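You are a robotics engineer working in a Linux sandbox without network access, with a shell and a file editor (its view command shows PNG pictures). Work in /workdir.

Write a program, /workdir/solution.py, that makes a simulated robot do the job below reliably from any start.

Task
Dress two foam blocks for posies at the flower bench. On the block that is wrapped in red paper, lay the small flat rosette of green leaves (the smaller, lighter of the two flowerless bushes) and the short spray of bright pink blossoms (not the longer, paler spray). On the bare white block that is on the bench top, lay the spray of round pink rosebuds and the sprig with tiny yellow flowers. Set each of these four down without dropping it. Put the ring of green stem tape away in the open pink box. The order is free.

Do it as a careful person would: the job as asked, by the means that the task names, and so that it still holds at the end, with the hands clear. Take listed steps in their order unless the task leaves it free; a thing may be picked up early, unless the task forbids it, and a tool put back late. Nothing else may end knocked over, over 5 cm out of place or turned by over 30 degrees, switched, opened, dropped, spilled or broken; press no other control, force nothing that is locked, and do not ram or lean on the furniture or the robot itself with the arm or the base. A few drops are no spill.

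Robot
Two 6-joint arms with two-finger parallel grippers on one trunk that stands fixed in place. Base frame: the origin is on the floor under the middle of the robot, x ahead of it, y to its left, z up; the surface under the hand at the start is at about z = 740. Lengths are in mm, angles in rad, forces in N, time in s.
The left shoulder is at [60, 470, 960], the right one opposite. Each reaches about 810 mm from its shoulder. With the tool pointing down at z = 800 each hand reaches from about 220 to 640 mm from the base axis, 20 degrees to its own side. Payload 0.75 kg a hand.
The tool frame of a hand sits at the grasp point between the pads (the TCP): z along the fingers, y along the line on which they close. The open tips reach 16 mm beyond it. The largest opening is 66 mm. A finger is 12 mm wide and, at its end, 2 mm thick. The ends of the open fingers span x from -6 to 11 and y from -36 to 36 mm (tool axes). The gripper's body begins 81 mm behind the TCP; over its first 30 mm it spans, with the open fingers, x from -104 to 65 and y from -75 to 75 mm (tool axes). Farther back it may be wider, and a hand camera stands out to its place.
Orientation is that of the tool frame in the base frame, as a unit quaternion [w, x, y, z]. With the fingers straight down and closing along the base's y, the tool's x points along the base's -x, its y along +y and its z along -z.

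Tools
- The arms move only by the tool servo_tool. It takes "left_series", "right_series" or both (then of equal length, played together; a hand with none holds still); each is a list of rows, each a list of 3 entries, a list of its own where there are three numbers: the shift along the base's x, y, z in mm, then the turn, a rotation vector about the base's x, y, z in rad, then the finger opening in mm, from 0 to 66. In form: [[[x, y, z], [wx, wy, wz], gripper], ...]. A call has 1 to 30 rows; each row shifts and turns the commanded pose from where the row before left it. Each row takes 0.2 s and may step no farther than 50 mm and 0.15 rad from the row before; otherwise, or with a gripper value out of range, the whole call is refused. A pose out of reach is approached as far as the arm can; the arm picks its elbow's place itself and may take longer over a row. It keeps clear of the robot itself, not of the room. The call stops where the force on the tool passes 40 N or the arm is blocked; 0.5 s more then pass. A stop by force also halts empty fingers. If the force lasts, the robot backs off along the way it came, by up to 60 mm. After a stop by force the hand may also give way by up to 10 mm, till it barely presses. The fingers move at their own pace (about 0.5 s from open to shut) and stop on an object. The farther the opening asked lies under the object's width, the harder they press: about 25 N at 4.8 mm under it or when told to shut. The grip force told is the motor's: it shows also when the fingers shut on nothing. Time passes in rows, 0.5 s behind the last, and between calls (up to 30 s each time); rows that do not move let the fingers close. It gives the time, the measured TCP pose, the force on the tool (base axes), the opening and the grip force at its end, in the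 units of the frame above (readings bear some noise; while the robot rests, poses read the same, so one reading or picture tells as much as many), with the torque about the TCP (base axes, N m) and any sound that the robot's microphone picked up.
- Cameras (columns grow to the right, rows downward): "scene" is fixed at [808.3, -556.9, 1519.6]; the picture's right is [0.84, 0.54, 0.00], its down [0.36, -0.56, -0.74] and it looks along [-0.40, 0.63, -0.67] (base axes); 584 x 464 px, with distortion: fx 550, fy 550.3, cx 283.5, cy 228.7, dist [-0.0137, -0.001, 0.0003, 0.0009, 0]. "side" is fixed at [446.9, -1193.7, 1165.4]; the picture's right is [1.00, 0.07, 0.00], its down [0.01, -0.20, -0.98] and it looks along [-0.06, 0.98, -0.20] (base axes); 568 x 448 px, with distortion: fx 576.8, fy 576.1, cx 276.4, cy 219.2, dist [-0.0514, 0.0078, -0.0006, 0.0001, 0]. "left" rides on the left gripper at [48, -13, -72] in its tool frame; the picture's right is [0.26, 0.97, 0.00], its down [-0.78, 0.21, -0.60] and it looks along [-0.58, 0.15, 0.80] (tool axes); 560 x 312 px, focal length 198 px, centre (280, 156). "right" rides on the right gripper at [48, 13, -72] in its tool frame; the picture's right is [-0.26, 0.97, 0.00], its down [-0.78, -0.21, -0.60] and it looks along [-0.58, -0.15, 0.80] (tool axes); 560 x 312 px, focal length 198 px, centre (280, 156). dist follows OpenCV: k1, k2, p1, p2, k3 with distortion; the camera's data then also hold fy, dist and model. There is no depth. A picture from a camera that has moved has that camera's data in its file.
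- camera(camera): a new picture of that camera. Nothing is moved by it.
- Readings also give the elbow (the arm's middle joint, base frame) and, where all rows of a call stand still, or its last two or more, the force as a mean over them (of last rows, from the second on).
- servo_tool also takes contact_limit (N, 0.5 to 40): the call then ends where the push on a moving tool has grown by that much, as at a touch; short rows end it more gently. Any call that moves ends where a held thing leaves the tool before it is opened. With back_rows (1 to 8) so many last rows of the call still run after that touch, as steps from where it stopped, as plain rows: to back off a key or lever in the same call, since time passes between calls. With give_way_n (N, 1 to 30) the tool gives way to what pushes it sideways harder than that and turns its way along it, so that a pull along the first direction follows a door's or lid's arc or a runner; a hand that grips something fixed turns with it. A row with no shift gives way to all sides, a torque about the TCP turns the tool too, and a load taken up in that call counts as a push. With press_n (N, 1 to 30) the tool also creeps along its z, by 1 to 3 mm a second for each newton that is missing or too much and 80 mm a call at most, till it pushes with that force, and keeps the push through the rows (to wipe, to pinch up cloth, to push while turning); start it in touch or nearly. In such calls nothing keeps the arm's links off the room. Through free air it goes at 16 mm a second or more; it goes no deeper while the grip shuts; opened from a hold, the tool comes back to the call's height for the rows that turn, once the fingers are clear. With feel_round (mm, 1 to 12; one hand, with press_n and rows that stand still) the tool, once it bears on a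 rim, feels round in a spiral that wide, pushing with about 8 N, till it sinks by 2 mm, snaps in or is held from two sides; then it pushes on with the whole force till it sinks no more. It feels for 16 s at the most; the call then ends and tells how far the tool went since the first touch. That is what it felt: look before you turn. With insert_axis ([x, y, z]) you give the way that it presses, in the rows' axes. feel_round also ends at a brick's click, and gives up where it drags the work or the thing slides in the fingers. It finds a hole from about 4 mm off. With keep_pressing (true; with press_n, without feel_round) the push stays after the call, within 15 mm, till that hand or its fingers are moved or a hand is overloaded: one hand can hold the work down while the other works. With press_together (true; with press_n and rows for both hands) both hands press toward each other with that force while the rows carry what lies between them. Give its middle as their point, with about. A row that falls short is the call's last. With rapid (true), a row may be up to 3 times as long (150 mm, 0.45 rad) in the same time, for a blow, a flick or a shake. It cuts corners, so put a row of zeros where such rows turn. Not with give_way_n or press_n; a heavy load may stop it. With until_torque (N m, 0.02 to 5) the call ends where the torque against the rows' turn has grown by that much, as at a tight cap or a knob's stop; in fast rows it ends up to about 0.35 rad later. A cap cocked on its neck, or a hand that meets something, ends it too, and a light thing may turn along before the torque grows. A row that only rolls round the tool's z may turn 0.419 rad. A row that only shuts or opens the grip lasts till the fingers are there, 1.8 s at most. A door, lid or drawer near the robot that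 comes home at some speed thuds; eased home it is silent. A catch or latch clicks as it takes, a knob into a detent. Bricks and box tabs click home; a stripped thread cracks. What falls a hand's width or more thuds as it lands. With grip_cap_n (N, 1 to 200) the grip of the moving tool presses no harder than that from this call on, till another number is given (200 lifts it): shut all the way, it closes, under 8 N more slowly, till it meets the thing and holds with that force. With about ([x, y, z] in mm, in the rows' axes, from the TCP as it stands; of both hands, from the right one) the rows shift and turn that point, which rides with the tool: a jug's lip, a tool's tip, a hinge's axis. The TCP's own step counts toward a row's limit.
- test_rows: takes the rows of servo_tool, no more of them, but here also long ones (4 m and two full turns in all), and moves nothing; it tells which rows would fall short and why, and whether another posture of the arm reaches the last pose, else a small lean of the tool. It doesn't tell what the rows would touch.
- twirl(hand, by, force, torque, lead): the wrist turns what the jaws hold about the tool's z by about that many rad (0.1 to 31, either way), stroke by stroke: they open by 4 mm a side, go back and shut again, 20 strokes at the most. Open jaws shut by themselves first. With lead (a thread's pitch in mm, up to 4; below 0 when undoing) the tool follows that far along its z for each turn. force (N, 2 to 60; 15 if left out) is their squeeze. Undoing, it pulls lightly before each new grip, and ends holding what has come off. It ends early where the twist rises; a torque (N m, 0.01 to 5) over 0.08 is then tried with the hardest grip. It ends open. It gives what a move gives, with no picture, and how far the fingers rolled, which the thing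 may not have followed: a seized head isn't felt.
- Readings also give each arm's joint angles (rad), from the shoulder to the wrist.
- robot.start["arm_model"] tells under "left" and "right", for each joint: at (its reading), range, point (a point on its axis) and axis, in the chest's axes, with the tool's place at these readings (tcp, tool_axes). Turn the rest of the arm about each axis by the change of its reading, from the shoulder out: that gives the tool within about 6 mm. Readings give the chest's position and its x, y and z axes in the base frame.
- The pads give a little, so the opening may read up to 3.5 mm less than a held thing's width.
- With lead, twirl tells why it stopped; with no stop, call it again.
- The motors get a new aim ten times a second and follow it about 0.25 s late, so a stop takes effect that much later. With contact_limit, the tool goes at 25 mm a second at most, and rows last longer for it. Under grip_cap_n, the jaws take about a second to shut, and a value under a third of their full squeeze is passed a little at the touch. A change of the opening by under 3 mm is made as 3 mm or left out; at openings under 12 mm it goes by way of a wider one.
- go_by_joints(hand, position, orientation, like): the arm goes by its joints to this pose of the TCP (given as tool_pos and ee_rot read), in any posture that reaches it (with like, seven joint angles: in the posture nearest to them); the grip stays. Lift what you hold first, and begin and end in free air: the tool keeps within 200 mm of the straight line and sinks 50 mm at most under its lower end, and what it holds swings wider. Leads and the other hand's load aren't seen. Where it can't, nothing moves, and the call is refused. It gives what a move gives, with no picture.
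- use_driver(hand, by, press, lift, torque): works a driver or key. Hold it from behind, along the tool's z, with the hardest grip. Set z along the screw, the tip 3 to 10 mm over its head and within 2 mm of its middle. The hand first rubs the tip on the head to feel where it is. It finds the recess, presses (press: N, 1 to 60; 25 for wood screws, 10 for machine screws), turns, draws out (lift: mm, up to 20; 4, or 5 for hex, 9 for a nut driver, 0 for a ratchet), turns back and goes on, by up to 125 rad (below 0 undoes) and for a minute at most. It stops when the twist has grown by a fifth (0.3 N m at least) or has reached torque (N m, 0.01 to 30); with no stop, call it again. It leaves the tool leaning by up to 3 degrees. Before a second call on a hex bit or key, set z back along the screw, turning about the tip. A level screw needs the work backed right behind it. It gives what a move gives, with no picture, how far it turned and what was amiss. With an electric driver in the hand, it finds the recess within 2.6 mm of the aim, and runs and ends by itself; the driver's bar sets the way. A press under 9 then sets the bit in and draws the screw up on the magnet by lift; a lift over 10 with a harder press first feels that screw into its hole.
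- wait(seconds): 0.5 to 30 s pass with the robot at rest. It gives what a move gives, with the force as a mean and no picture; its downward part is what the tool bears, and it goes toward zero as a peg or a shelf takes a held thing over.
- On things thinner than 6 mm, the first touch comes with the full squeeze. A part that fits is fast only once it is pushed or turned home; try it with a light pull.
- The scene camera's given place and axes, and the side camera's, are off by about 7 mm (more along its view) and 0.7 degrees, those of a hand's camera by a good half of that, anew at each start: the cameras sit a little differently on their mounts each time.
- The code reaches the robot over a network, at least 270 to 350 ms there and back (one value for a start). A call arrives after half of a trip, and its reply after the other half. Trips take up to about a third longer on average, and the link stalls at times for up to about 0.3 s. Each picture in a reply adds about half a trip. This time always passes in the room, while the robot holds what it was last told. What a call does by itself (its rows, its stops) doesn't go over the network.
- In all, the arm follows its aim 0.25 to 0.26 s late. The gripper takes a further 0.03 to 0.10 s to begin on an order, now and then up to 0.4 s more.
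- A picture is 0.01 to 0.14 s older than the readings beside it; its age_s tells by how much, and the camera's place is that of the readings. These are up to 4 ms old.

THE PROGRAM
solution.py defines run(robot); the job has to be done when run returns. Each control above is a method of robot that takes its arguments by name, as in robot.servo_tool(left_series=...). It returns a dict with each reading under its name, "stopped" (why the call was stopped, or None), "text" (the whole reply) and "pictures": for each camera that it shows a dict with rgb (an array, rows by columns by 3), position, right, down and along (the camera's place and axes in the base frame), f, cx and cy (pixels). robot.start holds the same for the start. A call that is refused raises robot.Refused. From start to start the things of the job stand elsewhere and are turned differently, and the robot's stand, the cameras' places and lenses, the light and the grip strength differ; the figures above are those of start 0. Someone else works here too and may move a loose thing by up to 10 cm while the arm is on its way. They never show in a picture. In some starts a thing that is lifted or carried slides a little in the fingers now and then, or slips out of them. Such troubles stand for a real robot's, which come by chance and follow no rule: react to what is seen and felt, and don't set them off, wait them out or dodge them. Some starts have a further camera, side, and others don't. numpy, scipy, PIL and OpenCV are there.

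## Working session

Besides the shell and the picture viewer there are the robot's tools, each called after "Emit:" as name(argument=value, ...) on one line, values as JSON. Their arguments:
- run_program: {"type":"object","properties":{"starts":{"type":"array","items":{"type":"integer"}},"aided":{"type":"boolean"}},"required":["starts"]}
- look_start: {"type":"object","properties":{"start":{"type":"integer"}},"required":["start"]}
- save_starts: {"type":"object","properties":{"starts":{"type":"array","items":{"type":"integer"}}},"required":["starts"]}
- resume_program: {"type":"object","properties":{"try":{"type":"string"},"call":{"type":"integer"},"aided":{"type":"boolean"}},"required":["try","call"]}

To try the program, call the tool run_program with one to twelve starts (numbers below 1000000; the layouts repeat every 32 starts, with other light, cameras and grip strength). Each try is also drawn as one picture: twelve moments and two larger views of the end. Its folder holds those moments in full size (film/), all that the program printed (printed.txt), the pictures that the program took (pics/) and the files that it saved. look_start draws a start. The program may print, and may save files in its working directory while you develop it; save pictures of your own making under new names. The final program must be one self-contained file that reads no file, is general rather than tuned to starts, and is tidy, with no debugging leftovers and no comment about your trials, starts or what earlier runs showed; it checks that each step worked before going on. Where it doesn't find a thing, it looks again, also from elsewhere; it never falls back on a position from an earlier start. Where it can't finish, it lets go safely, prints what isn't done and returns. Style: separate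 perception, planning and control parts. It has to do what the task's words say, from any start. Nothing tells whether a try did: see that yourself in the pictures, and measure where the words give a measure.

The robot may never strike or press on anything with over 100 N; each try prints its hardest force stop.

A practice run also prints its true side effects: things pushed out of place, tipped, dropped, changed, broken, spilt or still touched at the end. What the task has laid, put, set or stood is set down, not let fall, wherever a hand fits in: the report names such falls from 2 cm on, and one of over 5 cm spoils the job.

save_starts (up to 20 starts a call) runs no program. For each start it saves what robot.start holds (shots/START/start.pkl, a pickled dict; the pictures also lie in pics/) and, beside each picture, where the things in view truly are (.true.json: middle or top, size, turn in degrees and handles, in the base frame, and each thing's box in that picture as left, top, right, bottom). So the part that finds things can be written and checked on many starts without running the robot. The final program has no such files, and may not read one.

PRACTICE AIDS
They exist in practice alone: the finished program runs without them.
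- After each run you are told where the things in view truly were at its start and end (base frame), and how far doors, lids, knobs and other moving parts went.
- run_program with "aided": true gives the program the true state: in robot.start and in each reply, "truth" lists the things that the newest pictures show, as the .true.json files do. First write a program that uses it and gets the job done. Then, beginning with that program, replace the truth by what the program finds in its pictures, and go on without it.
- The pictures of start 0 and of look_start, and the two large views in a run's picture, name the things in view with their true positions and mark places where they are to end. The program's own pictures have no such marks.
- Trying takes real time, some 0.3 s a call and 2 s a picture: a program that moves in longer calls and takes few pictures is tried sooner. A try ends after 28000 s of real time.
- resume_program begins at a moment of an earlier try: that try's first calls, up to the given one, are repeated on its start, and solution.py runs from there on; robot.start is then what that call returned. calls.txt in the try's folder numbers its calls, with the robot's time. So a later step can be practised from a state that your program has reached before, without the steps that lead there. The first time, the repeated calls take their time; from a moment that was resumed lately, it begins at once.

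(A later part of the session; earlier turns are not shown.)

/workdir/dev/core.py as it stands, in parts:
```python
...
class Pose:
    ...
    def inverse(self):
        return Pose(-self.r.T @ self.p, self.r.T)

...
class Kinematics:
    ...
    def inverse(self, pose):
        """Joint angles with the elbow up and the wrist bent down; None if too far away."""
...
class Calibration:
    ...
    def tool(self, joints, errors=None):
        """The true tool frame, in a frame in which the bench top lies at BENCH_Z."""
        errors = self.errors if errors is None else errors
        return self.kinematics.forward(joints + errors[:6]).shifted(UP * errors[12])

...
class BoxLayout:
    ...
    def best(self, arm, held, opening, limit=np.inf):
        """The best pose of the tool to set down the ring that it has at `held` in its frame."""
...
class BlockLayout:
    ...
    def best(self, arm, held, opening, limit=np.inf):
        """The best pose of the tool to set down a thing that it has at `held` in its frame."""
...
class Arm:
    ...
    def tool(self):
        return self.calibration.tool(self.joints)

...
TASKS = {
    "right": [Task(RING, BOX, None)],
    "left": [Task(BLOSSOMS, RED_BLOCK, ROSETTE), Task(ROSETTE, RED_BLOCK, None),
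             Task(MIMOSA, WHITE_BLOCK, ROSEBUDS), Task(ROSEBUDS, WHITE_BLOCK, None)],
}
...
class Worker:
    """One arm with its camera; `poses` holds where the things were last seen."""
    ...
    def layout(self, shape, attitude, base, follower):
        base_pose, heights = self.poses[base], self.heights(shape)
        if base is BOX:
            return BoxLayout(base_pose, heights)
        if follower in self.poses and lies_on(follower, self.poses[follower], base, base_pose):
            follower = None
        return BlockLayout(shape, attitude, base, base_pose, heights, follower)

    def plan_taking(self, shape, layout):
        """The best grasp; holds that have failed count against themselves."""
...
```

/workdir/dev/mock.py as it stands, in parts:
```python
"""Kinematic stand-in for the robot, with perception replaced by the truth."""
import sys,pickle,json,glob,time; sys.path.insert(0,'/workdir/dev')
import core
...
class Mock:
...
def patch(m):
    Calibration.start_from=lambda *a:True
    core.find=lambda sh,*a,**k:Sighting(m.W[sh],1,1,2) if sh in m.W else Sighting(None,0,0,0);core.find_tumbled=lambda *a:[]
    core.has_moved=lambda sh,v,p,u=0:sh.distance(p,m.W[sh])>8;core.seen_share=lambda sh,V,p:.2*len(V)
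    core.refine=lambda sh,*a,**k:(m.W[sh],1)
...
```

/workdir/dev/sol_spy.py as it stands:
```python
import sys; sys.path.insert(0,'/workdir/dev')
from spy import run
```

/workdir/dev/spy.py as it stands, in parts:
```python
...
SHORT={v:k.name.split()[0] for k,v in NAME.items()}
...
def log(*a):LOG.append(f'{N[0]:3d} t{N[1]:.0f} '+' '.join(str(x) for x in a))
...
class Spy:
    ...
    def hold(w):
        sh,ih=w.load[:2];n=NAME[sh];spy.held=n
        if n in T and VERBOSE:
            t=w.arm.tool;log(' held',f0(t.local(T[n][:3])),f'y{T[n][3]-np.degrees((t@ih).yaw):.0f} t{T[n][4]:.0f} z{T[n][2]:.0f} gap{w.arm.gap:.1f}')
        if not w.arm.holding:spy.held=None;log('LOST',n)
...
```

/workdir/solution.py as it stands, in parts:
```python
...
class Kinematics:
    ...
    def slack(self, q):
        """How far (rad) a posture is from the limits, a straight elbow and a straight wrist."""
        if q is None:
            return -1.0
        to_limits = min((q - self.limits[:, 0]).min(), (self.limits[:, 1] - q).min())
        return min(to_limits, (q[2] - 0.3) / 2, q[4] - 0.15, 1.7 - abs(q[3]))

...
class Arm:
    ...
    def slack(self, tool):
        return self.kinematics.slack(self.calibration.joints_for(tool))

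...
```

Emit:
run_program(starts=[70,71,72,73,74,75,76,77])

```text
start 70: the program ran to its end; ended at 450 s after 199 calls; force stops 0; side effects: none; picture: runs/023_start70/film.png
truly, at the start (base frame, mm): light leafy bush middle [277.0, 283.0, 766.0], turned -90.0 degrees; wrapped foam block middle [380.0, 47.0, 761.0], turned -56.0 degrees; rosebud spray middle [431.0, 504.0, 756.0], turned -126.0 degrees; foam block middle [435.0, 238.0, 763.0], turned -91.0 degrees; mimosa sprig middle [590.0, 68.0, 759.0], turned -91.0 degrees; bright blossom spray middle [735.0, 269.0, 766.0], turned -90.0 degrees; green stem tape middle [280.0, -120.0, 746.0], turned -90.0 degrees; gift box middle [360.0, -280.0, 788.0], turned -34.0 degrees
truly, at the end (base frame, mm): light leafy bush middle [365.0, 15.0, 807.0], turned 55.0 degrees; wrapped foam block middle [380.0, 47.0, 761.0], turned -56.0 degrees; rosebud spray middle [440.0, 216.0, 800.0], turned -172.0 degrees; foam block middle [435.0, 238.0, 763.0], turned -91.0 degrees; mimosa sprig middle [411.0, 264.0, 802.0], turned -37.0 degrees; bright blossom spray middle [391.0, 64.0, 807.0], turned 152.0 degrees; green stem tape middle [358.0, -279.0, 750.0], turned -91.0 degrees; gift box middle [360.0, -280.0, 788.0], turned -34.0 degrees; gold wrapping sheet middle [587.0, -273.0, 747.0], its own corners [[499.0, -201.0, 750.0], [515.0, -362.0, 740.0], [674.0, -348.0, 740.0], [660.0, -184.0, 740.0]], 100% lying open; small grey offcut middle [640.0, -343.0, 747.0], its own corners [[617.0, -278.0, 754.0], [621.0, -346.0, 745.0], [662.0, -454.0, 741.0], [660.0, -293.0, 753.0]], 100% lying open

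start 71: the program ran to its end; ended at 437 s after 200 calls; force stops 0; side effects: none; picture: runs/023_start71/film.png
truly, at the start (base frame, mm): light leafy bush middle [277.0, 283.0, 766.0], turned -90.0 degrees; wrapped foam block middle [356.0, 75.0, 761.0], turned 172.0 degrees; rosebud spray middle [509.0, 497.0, 758.0], turned -134.0 degrees; foam block middle [435.0, 253.0, 763.0], turned 167.0 degrees; mimosa sprig middle [590.0, 68.0, 760.0], turned -91.0 degrees; bright blossom spray middle [735.0, 269.0, 766.0], turned -90.0 degrees; green stem tape middle [398.0, -110.0, 746.0], turned -154.0 degrees; gift box middle [324.0, -301.0, 788.0], turned -170.0 degrees
truly, at the end (base frame, mm): light leafy bush middle [363.0, 42.0, 816.0], turned 104.0 degrees; wrapped foam block middle [356.0, 75.0, 761.0], turned 172.0 degrees; rosebud spray middle [426.0, 280.0, 810.0], turned 118.0 degrees; foam block middle [435.0, 253.0, 763.0], turned 167.0 degrees; mimosa sprig middle [408.0, 238.0, 802.0], turned 33.0 degrees; bright blossom spray middle [352.0, 100.0, 807.0], turned -159.0 degrees; green stem tape middle [321.0, -306.0, 750.0], turned -159.0 degrees; gift box middle [324.0, -301.0, 788.0], turned -170.0 degrees; gold wrapping sheet middle [587.0, -273.0, 747.0], its own corners [[499.0, -201.0, 750.0], [515.0, -362.0, 740.0], [674.0, -348.0, 740.0], [660.0, -184.0, 740.0]], 100% lying open; small grey offcut middle [640.0, -343.0, 747.0], its own corners [[617.0, -278.0, 754.0], [621.0, -346.0, 745.0], [662.0, -454.0, 741.0], [660.0, -293.0, 753.0]], 100% lying open

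start 72: the program ran to its end; ended at 438 s after 198 calls; force stops 0; side effects: none; picture: runs/023_start72/film.png
truly, at the start (base frame, mm): light leafy bush middle [277.0, 283.0, 766.0], turned -90.0 degrees; wrapped foam block middle [328.0, 79.0, 761.0], turned 173.0 degrees; rosebud spray middle [321.0, 496.0, 756.0], turned 175.0 degrees; foam block middle [442.0, 338.0, 763.0], turned 94.0 degrees; mimosa sprig middle [590.0, 68.0, 759.0], turned -91.0 degrees; bright blossom spray middle [735.0, 270.0, 766.0], turned -90.0 degrees; green stem tape middle [395.0, -140.0, 746.0], turned 139.0 degrees; gift box middle [413.0, -301.0, 788.0], turned 91.0 degrees; black paper offcut middle [607.0, -97.0, 744.0], its own corners [[533.0, -40.0, 756.0], [550.0, -154.0, 751.0], [675.0, -178.0, 741.0], [669.0, -15.0, 740.0]], 100% lying open
truly, at the end (base frame, mm): light leafy bush middle [340.0, 51.0, 807.0], turned 91.0 degrees; wrapped foam block middle [325.0, 82.0, 761.0], turned 174.0 degrees; rosebud spray middle [447.0, 308.0, 800.0], turned -168.0 degrees; foam block middle [442.0, 338.0, 763.0], turned 94.0 degrees; mimosa sprig middle [419.0, 359.0, 802.0], turned -29.0 degrees; bright blossom spray middle [325.0, 105.0, 806.0], turned -165.0 degrees; green stem tape middle [401.0, -302.0, 750.0], turned 5.0 degrees; gift box middle [413.0, -301.0, 788.0], turned 91.0 degrees; gold wrapping sheet middle [587.0, -273.0, 747.0], its own corners [[499.0, -201.0, 750.0], [515.0, -362.0, 740.0], [674.0, -348.0, 740.0], [660.0, -184.0, 740.0]], 100% lying open; small grey offcut middle [640.0, -343.0, 747.0], its own corners [[617.0, -278.0, 754.0], [622.0, -346.0, 745.0], [662.0, -454.0, 741.0], [660.0, -293.0, 753.0]],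 100% lying open

start 73: the program ran to its end; ended at 422 s after 194 calls; force stops 0; side effects: none; picture: runs/023_start73/film.png
truly, at the start (base frame, mm): light leafy bush middle [294.0, 232.0, 766.0], turned -90.0 degrees; wrapped foam block middle [365.0, 65.0, 761.0], turned 113.0 degrees; rosebud spray middle [415.0, 480.0, 756.0], turned 178.0 degrees; foam block middle [440.0, 240.0, 763.0], turned -90.0 degrees; mimosa sprig middle [590.0, 68.0, 759.0], turned -91.0 degrees; bright blossom spray middle [735.0, 270.0, 766.0], turned -90.0 degrees; green stem tape middle [282.0, -149.0, 746.0], turned 75.0 degrees; gift box middle [357.0, -349.0, 788.0], turned 136.0 degrees; black paper offcut middle [607.0, -97.0, 744.0], its own corners [[533.0, -40.0, 756.0], [550.0, -154.0, 751.0], [675.0, -178.0, 741.0], [669.0, -15.0, 740.0]], 100% lying open; short maroon offcut middle [636.0, -109.0, 742.0], its own corners [[595.0, -81.0, 742.0], [580.0, -156.0, 748.0], [691.0, -184.0, 741.0], [678.0, -15.0, 740.0]], 100% lying open; gold wrapping sheet middle [587.0, -273.0, 747.0], its own corners [[499.0, -201.0, 750.0], [515.0, -362.0, 740.0], [674.0, -348.0, 740.0], [660.0, -184.0, 740.0]], 100% lying open
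truly, at the end (base frame, mm): light leafy bush middle [388.0, 104.0, 808.0], turned -147.0 degrees; wrapped foam block middle [365.0, 65.0, 761.0], turned 113.0 degrees; rosebud spray middle [459.0, 260.0, 811.0], turned 55.0 degrees; foam block middle [440.0, 240.0, 763.0], turned -90.0 degrees; mimosa sprig middle [415.0, 269.0, 802.0], turned -36.0 degrees; bright blossom spray middle [347.0, 63.0, 806.0], turned -37.0 degrees; green stem tape middle [354.0, -345.0, 750.0], turned 1.0 degrees; gift box middle [357.0, -349.0, 788.0], turned 136.0 degrees; gold wrapping sheet middle [587.0, -273.0, 747.0], its own corners [[499.0, -201.0, 750.0], [515.0, -362.0, 740.0], [674.0, -348.0, 740.0], [660.0, -184.0, 740.0]], 100% lying open; small grey offcut middle [640.0, -343.0, 747.0], its own corners [[617.0, -278.0, 754.0], [622.0, -346.0, 745.0], [662.0, -454.0, 741.0], [660.0, -293.0, 753.0]], 100% lying open

start 74: the program ran to its end; ended at 487 s after 230 calls; force stops 0; side effects: none; picture: runs/023_start74/film.png
truly, at the start (base frame, mm): light leafy bush middle [292.0, 265.0, 766.0], turned -177.0 degrees; wrapped foam block middle [340.0, 58.0, 761.0], turned -91.0 degrees; rosebud spray middle [319.0, 504.0, 756.0], turned 68.0 degrees; foam block middle [449.0, 215.0, 763.0], turned -1.0 degrees; mimosa sprig middle [590.0, 68.0, 759.0], turned -91.0 degrees; bright blossom spray middle [735.0, 269.0, 766.0], turned -90.0 degrees; green stem tape middle [307.0, -88.0, 746.0], turned -4.0 degrees; gift box middle [321.0, -293.0, 788.0], turned -162.0 degrees; black paper offcut middle [607.0, -97.0, 744.0], its own corners [[533.0, -40.0, 756.0], [550.0, -155.0, 751.0], [675.0, -179.0, 741.0], [669.0, -15.0, 740.0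]], 100% lying open; short maroon offcut middle [636.0, -109.0, 742.0], its own corners [[595.0, -81.0, 742.0], [580.0, -156.0, 748.0], [691.0, -184.0, 741.0], [678.0, -15.0, 740.0]], 100% lying open; gold wrapping sheet middle [587.0, -273.0, 747.0], its own corners [[499.0, -201.0, 750.0], [515.0, -362.0, 740.0], [674.0, -348.0, 740.0], [660.0, -184.0, 740.0]], 100% lying open
truly, at the end (base frame, mm): light leafy bush middle [303.0, 51.0, 813.0], turned 18.0 degrees; wrapped foam block middle [342.0, 63.0, 761.0], turned -90.0 degrees; rosebud spray middle [408.0, 211.0, 801.0], turned 94.0 degrees; foam block middle [449.0, 215.0, 763.0], turned -1.0 degrees; mimosa sprig middle [466.0, 234.0, 802.0], turned -123.0 degrees; bright blossom spray middle [342.0, 81.0, 806.0], turned 112.0 degrees; green stem tape middle [313.0, -299.0, 750.0], turned -101.0 degrees; gift box middle [321.0, -293.0, 788.0], turned -162.0 degrees; gold wrapping sheet middle [587.0, -273.0, 747.0], its own corners [[499.0, -201.0, 750.0], [515.0, -362.0, 740.0], [674.0, -348.0, 740.0], [660.0, -184.0, 740.0]], 100% lying open; small grey offcut middle [640.0, -343.0, 747.0], its own corners [[617.0, -278.0, 754.0], [621.0, -346.0, 745.0], [662.0, -454.0, 741.0], [660.0, -293.0, 753.0]], 100% lying open

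start 75: the program ran to its end; ended at 459 s after 203 calls; force stops 0; side effects: none; picture: runs/023_start75/film.png
truly, at the start (base frame, mm): light leafy bush middle [277.0, 283.0, 766.0], turned -90.0 degrees; wrapped foam block middle [373.0, 32.0, 761.0], turned -57.0 degrees; rosebud spray middle [406.0, 549.0, 756.0], turned -97.0 degrees; foam block middle [432.0, 318.0, 763.0], turned -90.0 degrees; mimosa sprig middle [590.0, 68.0, 759.0], turned -91.0 degrees; bright blossom spray middle [735.0, 269.0, 766.0], turned -90.0 degrees; green stem tape middle [280.0, -120.0, 746.0], turned -90.0 degrees; gift box middle [376.0, -295.0, 788.0], turned 1.0 degrees; black paper offcut middle [607.0, -97.0, 744.0], its own corners [[533.0, -40.0, 756.0], [550.0, -155.0, 751.0], [675.0, -179.0, 741.0], [669.0, -15.0, 740.0]], 100% lying open
truly, at the end (base frame, mm): light leafy bush middle [339.0, 89.0, 813.0], turned 51.0 degrees; wrapped foam block middle [370.0, 124.0, 761.0], turned -54.0 degrees; rosebud spray middle [442.0, 335.0, 815.0], turned 46.0 degrees; foam block middle [429.0, 320.0, 763.0], turned -90.0 degrees; mimosa sprig middle [405.0, 349.0, 802.0], turned -44.0 degrees; bright blossom spray middle [381.0, 139.0, 807.0], turned 151.0 degrees; green stem tape middle [378.0, -300.0, 750.0], turned -21.0 degrees; gift box middle [376.0, -295.0, 788.0], turned 1.0 degrees; gold wrapping sheet middle [587.0, -273.0, 747.0], its own corners [[499.0, -201.0, 750.0], [515.0, -362.0, 740.0], [674.0, -348.0, 740.0], [660.0, -184.0, 740.0]], 100% lying open; small grey offcut middle [640.0, -343.0, 747.0], its own corners [[617.0, -278.0, 754.0], [621.0, -346.0, 745.0], [662.0, -454.0, 741.0], [660.0, -293.0, 753.0]],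 100% lying open

start 76: the program ran to its end; ended at 435 s after 197 calls; force stops 0; side effects: none; picture: runs/023_start76/film.png
truly, at the start (base frame, mm): light leafy bush middle [288.0, 271.0, 766.0], turned 178.0 degrees; wrapped foam block middle [311.0, -7.0, 761.0], turned -100.0 degrees; rosebud spray middle [377.0, 489.0, 756.0], turned 133.0 degrees; foam block middle [435.0, 247.0, 763.0], turned 83.0 degrees; mimosa sprig middle [590.0, 68.0, 759.0], turned -91.0 degrees; bright blossom spray middle [735.0, 269.0, 766.0], turned -90.0 degrees; green stem tape middle [338.0, -174.0, 746.0], turned -102.0 degrees; gift box middle [363.0, -339.0, 788.0], turned -66.0 degrees
truly, at the end (base frame, mm): light leafy bush middle [350.0, 16.0, 814.0], turned -166.0 degrees; wrapped foam block middle [310.0, -7.0, 761.0], turned -100.0 degrees; rosebud spray middle [428.0, 231.0, 804.0], turned -150.0 degrees; foam block middle [432.0, 247.0, 763.0], turned 84.0 degrees; mimosa sprig middle [396.0, 270.0, 802.0], turned -33.0 degrees; bright blossom spray middle [294.0, 0.0, 806.0], turned -70.0 degrees; green stem tape middle [365.0, -337.0, 750.0], turned 18.0 degrees; gift box middle [363.0, -339.0, 788.0], turned -66.0 degrees; gold wrapping sheet middle [587.0, -273.0, 747.0], its own corners [[499.0, -201.0, 750.0], [515.0, -362.0, 740.0], [674.0, -348.0, 740.0], [660.0, -184.0, 740.0]], 100% lying open; small grey offcut middle [640.0, -343.0, 747.0], its own corners [[617.0, -278.0, 754.0], [621.0, -346.0, 745.0], [662.0, -454.0, 741.0], [660.0, -293.0, 753.0]], 100% lying open

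start 77: the program ran to its end; ended at 542 s after 233 calls; force stops 0; side effects: none; picture: runs/023_start77/film.png
truly, at the start (base frame, mm): light leafy bush middle [277.0, 283.0, 766.0], turned -90.0 degrees; wrapped foam block middle [336.0, 66.0, 761.0], turned -31.0 degrees; rosebud spray middle [398.0, 506.0, 756.0], turned -22.0 degrees; foam block middle [440.0, 240.0, 763.0], turned -90.0 degrees; mimosa sprig middle [590.0, 68.0, 759.0], turned -91.0 degrees; bright blossom spray middle [735.0, 269.0, 766.0], turned -90.0 degrees; green stem tape middle [375.0, -131.0, 746.0], turned -173.0 degrees; gift box middle [348.0, -334.0, 788.0], turned -149.0 degrees
truly, at the end (base frame, mm): light leafy bush middle [332.0, 23.0, 808.0], turned 69.0 degrees; wrapped foam block middle [333.0, 69.0, 761.0], turned -30.0 degrees; rosebud spray middle [447.0, 206.0, 800.0], turned -154.0 degrees; foam block middle [426.0, 243.0, 763.0], turned -90.0 degrees; mimosa sprig middle [402.0, 263.0, 802.0], turned -43.0 degrees; bright blossom spray middle [347.0, 77.0, 806.0], turned 177.0 degrees; green stem tape middle [350.0, -334.0, 750.0], turned 121.0 degrees; gift box middle [348.0, -334.0, 788.0], turned -149.0 degrees; gold wrapping sheet middle [587.0, -273.0, 747.0], its own corners [[499.0, -201.0, 750.0], [515.0, -362.0, 740.0], [674.0, -348.0, 740.0], [660.0, -184.0, 740.0]], 100% lying open; small grey offcut middle [640.0, -343.0, 747.0], its own corners [[617.0, -278.0, 754.0], [621.0, -346.0, 745.0], [662.0, -454.0, 741.0], [660.0, -293.0, 753.0]], 100% lying open
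```

```bash
cd /workdir; cp solution.py dev/sol_023.py; cp dev/sol_spy.py solution.py; cat > dev/sm.sh <<'E'
# sm.sh run-prefix : short account of each try
for d in /workdir/runs/$1_*; do echo "== ${d##*_}"; grep -E 'STOP|THUD|!|LOST|moved|SHORT|let go|PLACED|None|swing|grasp.* c([2-9]|[0-9][0-9])' $d/log.txt | awk '/PLACED/{k=$4; if(seen[k]++ && $6=="True")next} {print}' | grep -vE 'let go gap7.*,7[56][0-9],|PLACED tape ring True' | awk '{$2="";printf "%s | ", $0} END{print ""}' | sed 's/  */ /g; s/yellow sprig/ys/g; s/rosebud spray/rb/g; s/blossom spray/bs/g; s/leaf rosette/lr/g; s/slack[0-9.]* //g; s/[0-9]* PLACED/P/g; s/ True//g; s/ est [^|]* true//g; s/let go gap\([0-9]*\)\.[0-9] [-0-9]*,[-0-9]*,\([0-9]*\),[-0-9]*,\([0-9]*\) plan \([-0-9]*,[-0-9]*\)[^|]*| P/g\1 z\2 t\3 \4>/g; s/slipped from the fingers/slipped/g' | cut -c1-1500; done
E
sh dev/sm.sh 022 | head -4
```

```text
== start64
81 g9 z809 t12 7,-15> bs -6,-19,46 t8 | 116 g46 z818 t17 -25,37> lr -31,28,53 t14 | 145 g9 z806 t28 16,19> ys -25,-26,39 t28 | 176 g28 z842 t59 -6,-31> rb 3,16,56 t53 | 
== start65
78 g9 z813 t14 -6,15> bs 2,15,45 t8 | 107 g45 z822 t25 15,-39> lr 21,-56,51 t16 | 138 g7 z806 t24 15,18> ys 12,19,39 t23 | 173 g9 z811 t45 -21,-20> rb -29,-27,35 t22 | 
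```

Emit:
run_program(starts=[78,79,80,81,84,85,86,87], aided=true)

```text
start 78: the program ran to its end; ended at 437 s after 200 calls; force stops 0; side effects: none; picture: runs/024_start78/film.png
truly, at the start (base frame, mm): light leafy bush middle [277.0, 283.0, 766.0], turned -90.0 degrees; wrapped foam block middle [323.0, 101.0, 761.0], turned -111.0 degrees; rosebud spray middle [371.0, 511.0, 756.0], turned 116.0 degrees; foam block middle [440.0, 322.0, 763.0], turned 178.0 degrees; mimosa sprig middle [590.0, 68.0, 759.0], turned -91.0 degrees; bright blossom spray middle [735.0, 269.0, 766.0], turned -90.0 degrees; green stem tape middle [311.0, -73.0, 746.0], turned -170.0 degrees; gift box middle [341.0, -235.0, 788.0], turned 142.0 degrees; black paper offcut middle [607.0, -97.0, 744.0], its own corners [[533.0, -40.0, 756.0], [550.0, -155.0, 751.0], [675.0, -179.0, 741.0], [669.0, -15.0, 740.0]], 100% lying open; short maroon offcut middle [636.0, -109.0, 742.0], its own corners [[595.0, -81.0, 742.0], [580.0, -156.0, 748.0], [691.0, -184.0, 741.0], [678.0, -15.0, 740.0]], 100% lying open; gold wrapping sheet middle [587.0, -273.0, 747.0], its own corners [[499.0, -201.0, 750.0], [515.0, -362.0, 740.0], [674.0, -348.0, 740.0], [660.0, -184.0, 740.0]], 100% lying open
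truly, at the end (base frame, mm): light leafy bush middle [281.0, 101.0, 808.0], turned -15.0 degrees; wrapped foam block middle [324.0, 99.0, 761.0], turned -112.0 degrees; rosebud spray middle [402.0, 317.0, 800.0], turned 96.0 degrees; foam block middle [440.0, 323.0, 763.0], turned 178.0 degrees; mimosa sprig middle [456.0, 341.0, 802.0], turned -124.0 degrees; bright blossom spray middle [337.0, 94.0, 807.0], turned 89.0 degrees; green stem tape middle [341.0, -235.0, 750.0], turned -7.0 degrees; gift box middle [341.0, -235.0, 788.0], turned 142.0 degrees; gold wrapping sheet middle [587.0, -273.0, 747.0], its own corners [[499.0, -201.0, 750.0], [515.0, -362.0, 740.0], [674.0, -348.0, 740.0], [660.0, -184.0, 740.0]], 100% lying open; small grey offcut middle [640.0, -343.0, 747.0], its own corners [[617.0, -278.0, 754.0], [621.0, -346.0, 745.0], [662.0, -454.0, 741.0], [660.0, -293.0, 753.0]], 100% lying open

start 79: the program ran to its end; ended at 572 s after 239 calls; force stops 0; side effects: none; picture: runs/024_start79/film.png
truly, at the start (base frame, mm): light leafy bush middle [277.0, 283.0, 766.0], turned -90.0 degrees; wrapped foam block middle [368.0, 71.0, 761.0], turned -143.0 degrees; rosebud spray middle [427.0, 519.0, 756.0], turned -49.0 degrees; foam block middle [430.0, 344.0, 763.0], turned 99.0 degrees; mimosa sprig middle [590.0, 68.0, 759.0], turned -91.0 degrees; bright blossom spray middle [735.0, 269.0, 766.0], turned -90.0 degrees; green stem tape middle [310.0, -109.0, 746.0], turned 87.0 degrees; gift box middle [305.0, -304.0, 788.0], turned 89.0 degrees; black paper offcut middle [607.0, -97.0, 744.0], its own corners [[533.0, -40.0, 756.0], [550.0, -155.0, 751.0], [675.0, -179.0, 741.0], [669.0, -15.0, 740.0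]], 100% lying open; short maroon offcut middle [636.0, -109.0, 742.0], its own corners [[595.0, -81.0, 742.0], [580.0, -156.0, 748.0], [691.0, -184.0, 741.0], [678.0, -15.0, 740.0]], 100% lying open; gold wrapping sheet middle [587.0, -273.0, 747.0], its own corners [[499.0, -201.0, 750.0], [515.0, -362.0, 740.0], [674.0, -348.0, 740.0], [660.0, -184.0, 740.0]], 100% lying open
truly, at the end (base frame, mm): light leafy bush middle [395.0, 68.0, 816.0], turned 149.0 degrees; wrapped foam block middle [368.0, 70.0, 761.0], turned -143.0 degrees; rosebud spray middle [443.0, 361.0, 801.0], turned 44.0 degrees; foam block middle [429.0, 349.0, 763.0], turned 99.0 degrees; mimosa sprig middle [393.0, 366.0, 802.0], turned -32.0 degrees; bright blossom spray middle [349.0, 98.0, 805.0], turned -114.0 degrees; green stem tape middle [303.0, -305.0, 750.0], turned 176.0 degrees; gift box middle [305.0, -304.0, 788.0], turned 89.0 degrees; gold wrapping sheet middle [587.0, -273.0, 747.0], its own corners [[499.0, -201.0, 750.0], [515.0, -362.0, 740.0], [674.0, -348.0, 740.0], [660.0, -184.0, 740.0]], 100% lying open; small grey offcut middle [640.0, -343.0, 747.0], its own corners [[617.0, -278.0, 754.0], [621.0, -346.0, 745.0], [662.0, -454.0, 741.0], [660.0, -293.0, 753.0]], 100% lying open
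Setback: the leaf rosette slipped from the fingers.

start 80: the program ran to its end; ended at 476 s after 208 calls; force stops 0; side effects: none; picture: runs/024_start80/film.png
truly, at the start (base frame, mm): light leafy bush middle [277.0, 283.0, 766.0], turned -90.0 degrees; wrapped foam block middle [341.0, 62.0, 761.0], turned 131.0 degrees; rosebud spray middle [355.0, 477.0, 756.0], turned -55.0 degrees; foam block middle [440.0, 240.0, 763.0], turned -90.0 degrees; mimosa sprig middle [590.0, 68.0, 759.0], turned -91.0 degrees; bright blossom spray middle [735.0, 270.0, 766.0], turned -90.0 degrees; green stem tape middle [308.0, -99.0, 746.0], turned -93.0 degrees; gift box middle [330.0, -271.0, 788.0], turned 48.0 degrees
truly, at the end (base frame, mm): light leafy bush middle [322.0, 34.0, 815.0], turned 50.0 degrees; wrapped foam block middle [341.0, 63.0, 761.0], turned 131.0 degrees; rosebud spray middle [442.0, 215.0, 800.0], turned -168.0 degrees; foam block middle [440.0, 240.0, 763.0], turned -90.0 degrees; mimosa sprig middle [416.0, 268.0, 802.0], turned -32.0 degrees; bright blossom spray middle [362.0, 84.0, 805.0], turned 156.0 degrees; green stem tape middle [324.0, -280.0, 750.0], turned 147.0 degrees; gift box middle [330.0, -271.0, 788.0], turned 48.0 degrees; gold wrapping sheet middle [587.0, -273.0, 747.0], its own corners [[499.0, -201.0, 750.0], [515.0, -362.0, 740.0], [674.0, -348.0, 740.0], [660.0, -184.0, 740.0]], 100% lying open; small grey offcut middle [640.0, -343.0, 747.0], its own corners [[617.0, -278.0, 754.0], [622.0, -346.0, 745.0], [662.0, -454.0, 741.0], [660.0, -293.0, 753.0]], 100% lying open

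start 81: the program ran to its end; ended at 442 s after 196 calls; force stops 0; side effects: none; picture: runs/024_start81/film.png
truly, at the start (base frame, mm): light leafy bush middle [277.0, 283.0, 766.0], turned -90.0 degrees; wrapped foam block middle [397.0, 46.0, 761.0], turned 173.0 degrees; rosebud spray middle [372.0, 458.0, 756.0], turned -164.0 degrees; foam block middle [428.0, 243.0, 763.0], turned -6.0 degrees; mimosa sprig middle [590.0, 68.0, 759.0], turned -91.0 degrees; bright blossom spray middle [735.0, 270.0, 766.0], turned -90.0 degrees; green stem tape middle [304.0, -110.0, 746.0], turned -167.0 degrees; gift box middle [365.0, -278.0, 788.0], turned -40.0 degrees; black paper offcut middle [607.0, -97.0, 744.0], its own corners [[533.0, -40.0, 756.0], [550.0, -154.0, 751.0], [675.0, -178.0, 741.0], [669.0, -15.0, 740.0]], 100% lying open; short maroon offcut middle [636.0, -109.0, 742.0], its own corners [[595.0, -81.0, 742.0], [580.0, -156.0, 748.0], [691.0, -184.0, 741.0], [678.0, -15.0, 740.0]], 100% lying open; gold wrapping sheet middle [587.0, -273.0, 747.0], its own corners [[499.0, -201.0, 750.0], [515.0, -362.0, 740.0], [674.0, -348.0, 740.0], [660.0, -184.0, 740.0]], 100% lying open
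truly, at the end (base frame, mm): light leafy bush middle [410.0, 17.0, 807.0], turned 91.0 degrees; wrapped foam block middle [396.0, 48.0, 761.0], turned 173.0 degrees; rosebud spray middle [447.0, 229.0, 815.0], turned -24.0 degrees; foam block middle [427.0, 243.0, 763.0], turned -6.0 degrees; mimosa sprig middle [441.0, 264.0, 802.0], turned -134.0 degrees; bright blossom spray middle [395.0, 70.0, 807.0], turned -158.0 degrees; green stem tape middle [365.0, -276.0, 750.0], turned 94.0 degrees; gift box middle [367.0, -281.0, 788.0], turned -41.0 degrees; gold wrapping sheet middle [587.0, -273.0, 747.0], its own corners [[499.0, -201.0, 750.0], [515.0, -362.0, 740.0], [674.0, -348.0, 740.0], [660.0, -184.0, 740.0]], 100% lying open; small grey offcut middle [640.0, -343.0, 747.0], its own corners [[617.0, -278.0, 754.0], [622.0, -346.0, 745.0], [662.0, -454.0, 741.0], [660.0, -293.0, 753.0]], 100% lying open

start 84: the program ran to its end; ended at 428 s after 194 calls; force stops 0; side effects: none; picture: runs/024_start84/film.png
truly, at the start (base frame, mm): light leafy bush middle [277.0, 383.0, 766.0], turned -90.0 degrees; wrapped foam block middle [392.0, 170.0, 761.0], turned 129.0 degrees; rosebud spray middle [391.0, 533.0, 756.0], turned 5.0 degrees; foam block middle [444.0, 367.0, 763.0], turned 174.0 degrees; mimosa sprig middle [590.0, 168.0, 759.0], turned -91.0 degrees; bright blossom spray middle [735.0, 370.0, 766.0], turned -90.0 degrees; green stem tape middle [399.0, -45.0, 746.0], turned 30.0 degrees; gift box middle [364.0, -217.0, 788.0], turned 44.0 degrees; small grey offcut middle [640.0, -243.0, 747.0], its own corners [[617.0, -178.0, 754.0], [622.0, -246.0, 745.0], [662.0, -354.0, 741.0], [660.0, -193.0, 753.0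]], 100% lying open; ribbon drawer middle [375.0, 545.0, 617.0], slid to 0.0 (shut 0.0, open 300.0)
truly, at the end (base frame, mm): light leafy bush middle [400.0, 217.0, 808.0], turned -131.0 degrees; wrapped foam block middle [391.0, 173.0, 761.0], turned 129.0 degrees; rosebud spray middle [408.0, 368.0, 802.0], turned 84.0 degrees; foam block middle [439.0, 370.0, 763.0], turned 174.0 degrees; mimosa sprig middle [456.0, 391.0, 802.0], turned -139.0 degrees; bright blossom spray middle [373.0, 166.0, 807.0], turned -22.0 degrees; green stem tape middle [364.0, -222.0, 750.0], turned -80.0 degrees; gift box middle [364.0, -217.0, 788.0], turned 44.0 degrees; ribbon drawer middle [375.0, 545.0, 617.0], slid to 0.0 (shut 0.0, open 300.0)
truly, parts that move: ribbon drawer slides from 0 (shut) to 300 (open) mm: 0 at the start, 0 to 0 on the way, 0 at the end

start 85: the program ran to its end; ended at 444 s after 202 calls; force stops 0; side effects: none; picture: runs/024_start85/film.png
truly, at the start (base frame, mm): light leafy bush middle [277.0, 333.0, 766.0], turned -90.0 degrees; wrapped foam block middle [405.0, 130.0, 761.0], turned -85.0 degrees; rosebud spray middle [400.0, 530.0, 756.0], turned -106.0 degrees; foam block middle [434.0, 344.0, 763.0], turned -158.0 degrees; mimosa sprig middle [590.0, 118.0, 759.0], turned -91.0 degrees; bright blossom spray middle [735.0, 320.0, 766.0], turned -90.0 degrees; green stem tape middle [324.0, -35.0, 746.0], turned -90.0 degrees; gift box middle [388.0, -266.0, 788.0], turned 2.0 degrees; black paper offcut middle [607.0, -47.0, 744.0], its own corners [[533.0, 10.0, 756.0], [550.0, -104.0, 751.0], [675.0, -128.0, 741.0], [669.0, 35.0, 740.0]], 100% lying open
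truly, at the end (base frame, mm): light leafy bush middle [364.0, 105.0, 807.0], turned 1.0 degrees; wrapped foam block middle [405.0, 130.0, 761.0], turned -86.0 degrees; rosebud spray middle [396.0, 325.0, 802.0], turned 116.0 degrees; foam block middle [433.0, 344.0, 763.0], turned -158.0 degrees; mimosa sprig middle [438.0, 368.0, 802.0], turned -103.0 degrees; bright blossom spray middle [417.0, 131.0, 806.0], turned 118.0 degrees; green stem tape middle [382.0, -270.0, 750.0], turned 55.0 degrees; gift box middle [388.0, -266.0, 788.0], turned 2.0 degrees; gold wrapping sheet middle [587.0, -223.0, 747.0], its own corners [[499.0, -151.0, 750.0], [515.0, -312.0, 740.0], [674.0, -298.0, 740.0], [660.0, -134.0, 740.0]], 100% lying open; small grey offcut middle [640.0, -293.0, 747.0], its own corners [[617.0, -228.0, 754.0], [622.0, -296.0, 745.0], [662.0, -404.0, 741.0], [660.0, -243.0, 753.0]], 100% lying open

start 86: the program ran to its end; ended at 470 s after 201 calls; force stops 0; side effects: none; picture: runs/024_start86/film.png
truly, at the start (base frame, mm): light leafy bush middle [277.0, 283.0, 766.0], turned -90.0 degrees; wrapped foam block middle [391.0, 81.0, 761.0], turned 74.0 degrees; rosebud spray middle [491.0, 530.0, 756.0], turned -129.0 degrees; foam block middle [439.0, 255.0, 763.0], turned 0.0 degrees; mimosa sprig middle [590.0, 68.0, 759.0], turned -91.0 degrees; bright blossom spray middle [735.0, 269.0, 766.0], turned -90.0 degrees; green stem tape middle [326.0, -109.0, 746.0], turned 74.0 degrees; gift box middle [391.0, -284.0, 788.0], turned 120.0 degrees; black paper offcut middle [607.0, -97.0, 744.0], its own corners [[533.0, -40.0, 756.0], [550.0, -155.0, 751.0], [675.0, -179.0, 741.0], [669.0, -15.0, 740.0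]], 100% lying open; short maroon offcut middle [636.0, -109.0, 742.0], its own corners [[595.0, -81.0, 742.0], [580.0, -156.0, 748.0], [691.0, -184.0, 741.0], [678.0, -15.0, 740.0]], 100% lying open; tool drawer middle [375.0, -98.0, 617.0], slid to 0.0 (shut 0.0, open 300.0); gold wrapping sheet middle [587.0, -273.0, 747.0], its own corners [[499.0, -201.0, 750.0], [515.0, -362.0, 740.0], [674.0, -348.0, 740.0], [660.0, -184.0, 740.0]], 100% lying open
truly, at the end (base frame, mm): light leafy bush middle [425.0, 101.0, 807.0], turned -179.0 degrees; wrapped foam block middle [391.0, 82.0, 761.0], turned 74.0 degrees; rosebud spray middle [460.0, 251.0, 820.0], turned -18.0 degrees; foam block middle [439.0, 255.0, 763.0], turned 0.0 degrees; mimosa sprig middle [450.0, 275.0, 802.0], turned -128.0 degrees; bright blossom spray middle [373.0, 92.0, 807.0], turned -77.0 degrees; green stem tape middle [389.0, -288.0, 750.0], turned 128.0 degrees; gift box middle [391.0, -284.0, 788.0], turned 120.0 degrees; gold wrapping sheet middle [587.0, -273.0, 747.0], its own corners [[499.0, -201.0, 750.0], [515.0, -362.0, 740.0], [674.0, -348.0, 740.0], [660.0, -184.0, 740.0]], 100% lying open; small grey offcut middle [640.0, -343.0, 747.0], its own corners [[617.0, -278.0, 754.0], [621.0, -346.0, 745.0], [662.0, -454.0, 741.0], [660.0, -293.0, 753.0]], 100% lying open
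truly, parts that move: tool drawer slides from 0 (shut) to 300 (open) mm: 0 at the start, 0 to 0 on the way, 0 at the end

start 87: the program ran to its end; ended at 507 s after 215 calls; force stops 0; side effects: none; picture: runs/024_start87/film.png
truly, at the start (base frame, mm): light leafy bush middle [277.0, 283.0, 766.0], turned -90.0 degrees; wrapped foam block middle [409.0, 15.0, 761.0], turned 35.0 degrees; rosebud spray middle [508.0, 447.0, 771.0], turned 135.0 degrees; foam block middle [440.0, 240.0, 763.0], turned -90.0 degrees; mimosa sprig middle [591.0, 68.0, 759.0], turned -89.0 degrees; bright blossom spray middle [735.0, 269.0, 766.0], turned -90.0 degrees; green stem tape middle [286.0, -155.0, 746.0], turned -167.0 degrees; gift box middle [420.0, -220.0, 788.0], turned -90.0 degrees; black paper offcut middle [607.0, -97.0, 744.0], its own corners [[533.0, -40.0, 756.0], [550.0, -155.0, 751.0], [675.0, -179.0, 741.0], [669.0, -15.0, 740.0]], 100% lying open; short maroon offcut middle [636.0, -109.0, 742.0], its own corners [[595.0, -81.0, 742.0], [580.0, -156.0, 748.0], [691.0, -184.0, 741.0], [678.0, -15.0, 740.0]], 100% lying open; gold wrapping sheet middle [587.0, -273.0, 747.0], its own corners [[499.0, -201.0, 750.0], [515.0, -362.0, 740.0], [674.0, -348.0, 740.0], [660.0, -184.0, 740.0]], 100% lying open
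truly, at the end (base frame, mm): light leafy bush middle [453.0, 9.0, 813.0], turned 155.0 degrees; wrapped foam block middle [408.0, 17.0, 761.0], turned 35.0 degrees; rosebud spray middle [455.0, 246.0, 807.0], turned 29.0 degrees; foam block middle [438.0, 242.0, 763.0], turned -90.0 degrees; mimosa sprig middle [414.0, 267.0, 802.0], turned -36.0 degrees; bright blossom spray middle [398.0, 35.0, 807.0], turned -116.0 degrees; green stem tape middle [412.0, -223.0, 750.0], turned 31.0 degrees; gift box middle [420.0, -220.0, 788.0], turned -90.0 degrees; gold wrapping sheet middle [587.0, -273.0, 747.0], its own corners [[499.0, -201.0, 750.0], [515.0, -362.0, 740.0], [674.0, -348.0, 740.0], [660.0, -184.0, 740.0]], 100% lying open; small grey offcut middle [640.0, -343.0, 747.0], its own corners [[617.0, -278.0, 754.0], [621.0, -346.0, 745.0], [662.0, -454.0, 741.0], [660.0, -293.0, 753.0]], 100% lying open
```

```bash
cd /workdir; sh dev/sm.sh 024
```

```text
== start78
81 g7 z814 t24 -7,15> bs 0,13,46 t8 | 115 g47 z819 t24 21,-41> lr 14,-41,47 t6 | 146 g10 z807 t28 14,20> ys -14,-20,39 t28 | 175 g27 z801 t26 -26,-4> rb 38,7,37 t20 | 
== start79
79 g9 z813 t14 4,-14> bs -4,-25,46 t9 | 108 STOP stopped in row 6 (left hand): the held thing left the tool; the commanded pose is now the | 109 swing off -7,3,37 | 109 LOST light leafy bush | 110 ! check_hold the lr slipped | 110 ! lay the lr slipped | 142 g45 z818 t17 -19,28> lr -20,18,55 t12 | 173 g9 z807 t26 15,22> ys 18,29,39 t28 | 202 g27 z819 t36 10,-20> rb 10,-16,38 t37 | 
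== start80
79 g10 z810 t15 4,-16> bs -1,-26,45 t10 | 119 g46 z817 t14 -11,36> lr -9,33,54 t12 | 148 g10 z808 t28 15,20> ys -25,-26,39 t28 | 177 g28 z806 t24 -21,-0> rb 25,2,37 t24 | 
== start81
78 g9 z807 t11 5,-15> bs 4,-22,46 t8 | 111 g46 z808 t4 -20,35> lr -18,29,46 t2 | 141 g9 z808 t26 14,19> ys 13,18,39 t23 | 171 g26 z820 t32 24,-15> rb 21,-12,52 t43 | 
== start84
80 g9 z809 t14 -6,15> bs 6,18,46 t8 | 110 g46 z809 t10 25,-39> lr 29,-35,47 t6 | 140 g7 z806 t25 14,21> ys -12,-19,39 t28 | 169 g26 z802 t31 -25,-4> rb 31,5,39 t25 | 
== start85
79 g9 z814 t19 -4,15> bs 0,12,45 t8 | 115 g46 z805 t4 25,-41> lr 22,-43,46 t2 | 146 g10 z802 t27 15,21> ys -10,-23,39 t28 | 177 g28 z802 t25 -31,-4> rb 41,4,39 t22 | 
== start86
79 g9 z809 t12 -5,14> bs 4,19,46 t8 | 115 g47 z816 t17 27,-35> lr 28,-27,46 t3 | 147 g9 z804 t24 15,19> ys 12,20,39 t28 | 176 g28 z825 t31 26,-0> rb 21,-4,57 t47 | 
== start87
80 g8 z810 t10 -3,14> bs 4,20,46 t8 | 115 g45 z816 t16 26,-35> lr 32,-32,52 t13 | 144 g10 z807 t29 16,20> ys -24,-24,39 t28 | 156 grasp rb hold-48,-51,20 c3.2 lean17 side-58 | 178 g25 z830 t40 5,-24> rb -4,17,44 t43 | 
```

```bash
cd /workdir; export OMP_NUM_THREADS=1; grep -h -E 'let go gap(2[4-9]|3)' runs/02[24]_*/log.txt | awk '{print $6,$8,$9}' | tr '\n' '|'; cat > dev/e14.py <<'E'
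"""Planned layouts for all mock starts: costs of each plant's grasp and placing."""
import sys; sys.path.insert(0,'/workdir/dev')
from mock import *
tot=[]
for n in map(int,sys.argv[1:]):
    m=Mock(n);patch(m);W=dict(m.W);w=Worker(m,'left',W);o=[];t=time.time()
    for sh,base,fol in TASKS['left']:
        lay=w.layout(sh,np.eye(3),base,fol);g=w.plan_taking(sh,lay);held=g.tool.inverse()@W[sh]
        pl=lay.best(w.arm,held,g.hold.opening);p=pl.tool@held;q=W[base].inverse()@p
        W[sh]=p
        if fol is None:o.append(f'g{g.cost:.1f} p{pl.cost:.1f} ({q.p[0]:.0f},{q.p[1]:.0f},{q.p[2]-base.size[2]:.0f})')
        else:o.append(f'g{g.cost:.1f}')
    print(n,*o,f'{time.time()-t:.0f}s',flush=True)
E
python3 dev/e14.py $(seq 0 2 31) > /tmp/a.txt & python3 dev/e14.py $(seq 1 2 31) > /tmp/b.txt; wait; echo; sort -n /tmp/a.txt /tmp/b.txt
```

```text
409,177,842,16,59 -6,-31,52 y-84|466,276,803,-99,26 -21,-4,49 y84|478,244,805,-90,25 -29,-5,50 y84|450,204,805,-176,27 -20,-5,51 y84|459,275,808,40,27 13,-26,45 y-60|466,249,811,41,32 10,-25,49 y-60|464,304,808,42,27 9,-26,50 y-60|411,316,801,92,26 -26,-4,45 y84|444,355,819,47,36 10,-20,47 y-60|442,216,806,-174,24 -21,-0,49 y84|449,230,820,-21,32 24,-15,52 y-24|420,366,802,77,31 -25,-4,47 y84|402,325,802,114,25 -31,-4,46 y84|461,260,825,-11,31 26,-0,58 y-24|465,244,830,25,40 5,-24,56 y-72|
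0 g0.5 g0.0 p1.9 (20,-35,3) g0.8 g0.9 p1.5 (-30,10,8) 8s
1 g0.8 g0.0 p1.9 (20,-35,3) g1.1 g0.9 p1.2 (-25,-5,3) 8s
2 g0.8 g0.0 p2.4 (15,-40,3) g1.1 g0.8 p1.2 (-25,-5,3) 8s
3 g0.8 g0.6 p2.5 (-25,35,0) g1.2 g0.8 p1.2 (-25,-5,3) 8s
4 g0.8 g1.5 p4.2 (-35,40,0) g1.2 g0.7 p1.2 (-25,-5,3) 8s
5 g0.8 g0.0 p2.5 (-20,40,0) g1.2 g0.8 p1.2 (-25,-5,3) 8s
6 g0.8 g0.3 p2.6 (25,-35,0) g1.1 g0.8 p1.3 (-25,10,8) 8s
7 g0.8 g0.0 p2.6 (-25,35,0) g1.1 g0.8 p1.2 (-25,-5,3) 8s
8 g0.8 g0.0 p1.9 (-20,35,3) g1.1 g0.8 p1.5 (-30,10,8) 10s
9 g0.8 g0.0 p2.6 (25,-35,-0) g1.2 g0.8 p1.3 (-25,10,8) 9s
10 g0.8 g0.0 p1.9 (20,-35,3) g1.1 g0.9 p1.4 (-30,-5,5) 9s
11 g0.8 g0.3 p2.6 (25,-35,0) g1.2 g0.9 p1.3 (-25,-5,5) 8s
12 g0.8 g0.0 p1.7 (-15,35,3) g1.1 g1.0 p1.4 (-35,5,6) 9s
13 g0.8 g0.0 p1.9 (20,-35,3) g1.1 g0.8 p1.3 (-35,5,4) 10s
14 g0.8 g0.0 p1.9 (20,-35,3) g1.1 g0.9 p1.5 (-30,-5,5) 8s
15 g0.8 g0.0 p1.9 (-20,35,3) g1.1 g0.9 p1.3 (-25,10,8) 8s
16 g0.8 g0.0 p2.6 (-20,40,2) g1.1 g1.1 p1.3 (-35,5,4) 8s
17 g0.8 g0.6 p2.8 (-20,35,3) g1.1 g0.9 p1.3 (-25,-5,5) 9s
18 g0.8 g0.0 p1.9 (20,-35,3) g1.2 g0.8 p1.3 (-25,-5,5) 9s
19 g0.8 g0.0 p1.9 (-20,35,3) g1.1 g0.8 p1.4 (-35,5,5) 9s
20 g0.5 g0.3 p1.9 (20,-35,3) g0.3 g0.8 p1.4 (-30,-5,5) 9s
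21 g0.7 g0.1 p1.9 (20,-35,3) g0.5 g0.8 p1.3 (-25,-5,5) 9s
22 g0.8 g0.0 p1.8 (15,-35,3) g1.1 g0.8 p1.2 (10,-30,7) 9s
23 g0.8 g2.0 p2.0 (20,-35,3) g1.1 g0.8 p1.4 (-35,5,4) 10s
24 g0.8 g0.0 p2.4 (25,-35,0) g1.1 g0.7 p1.4 (-35,5,4) 9s
25 g0.8 g0.6 p2.4 (25,-35,0) g1.0 g0.8 p1.5 (-35,5,6) 9s
26 g0.5 g0.6 p2.5 (25,-35,0) g0.7 g0.8 p1.4 (10,-30,8) 9s
27 g0.5 g0.3 p2.4 (25,-35,0) g0.3 g0.7 p1.2 (-25,-5,3) 9s
28 g0.8 g0.0 p1.9 (20,-35,3) g1.2 g0.8 p1.2 (-25,-5,3) 8s
29 g0.8 g0.0 p1.7 (-15,35,3) g1.1 g0.9 p1.4 (-35,5,4) 8s
30 g0.8 g0.4 p2.5 (25,-35,0) g1.1 g0.8 p1.3 (-25,10,8) 10s
31 g0.8 g0.0 p1.9 (-20,35,3) g1.1 g0.8 p1.3 (-35,5,4) 9s
```

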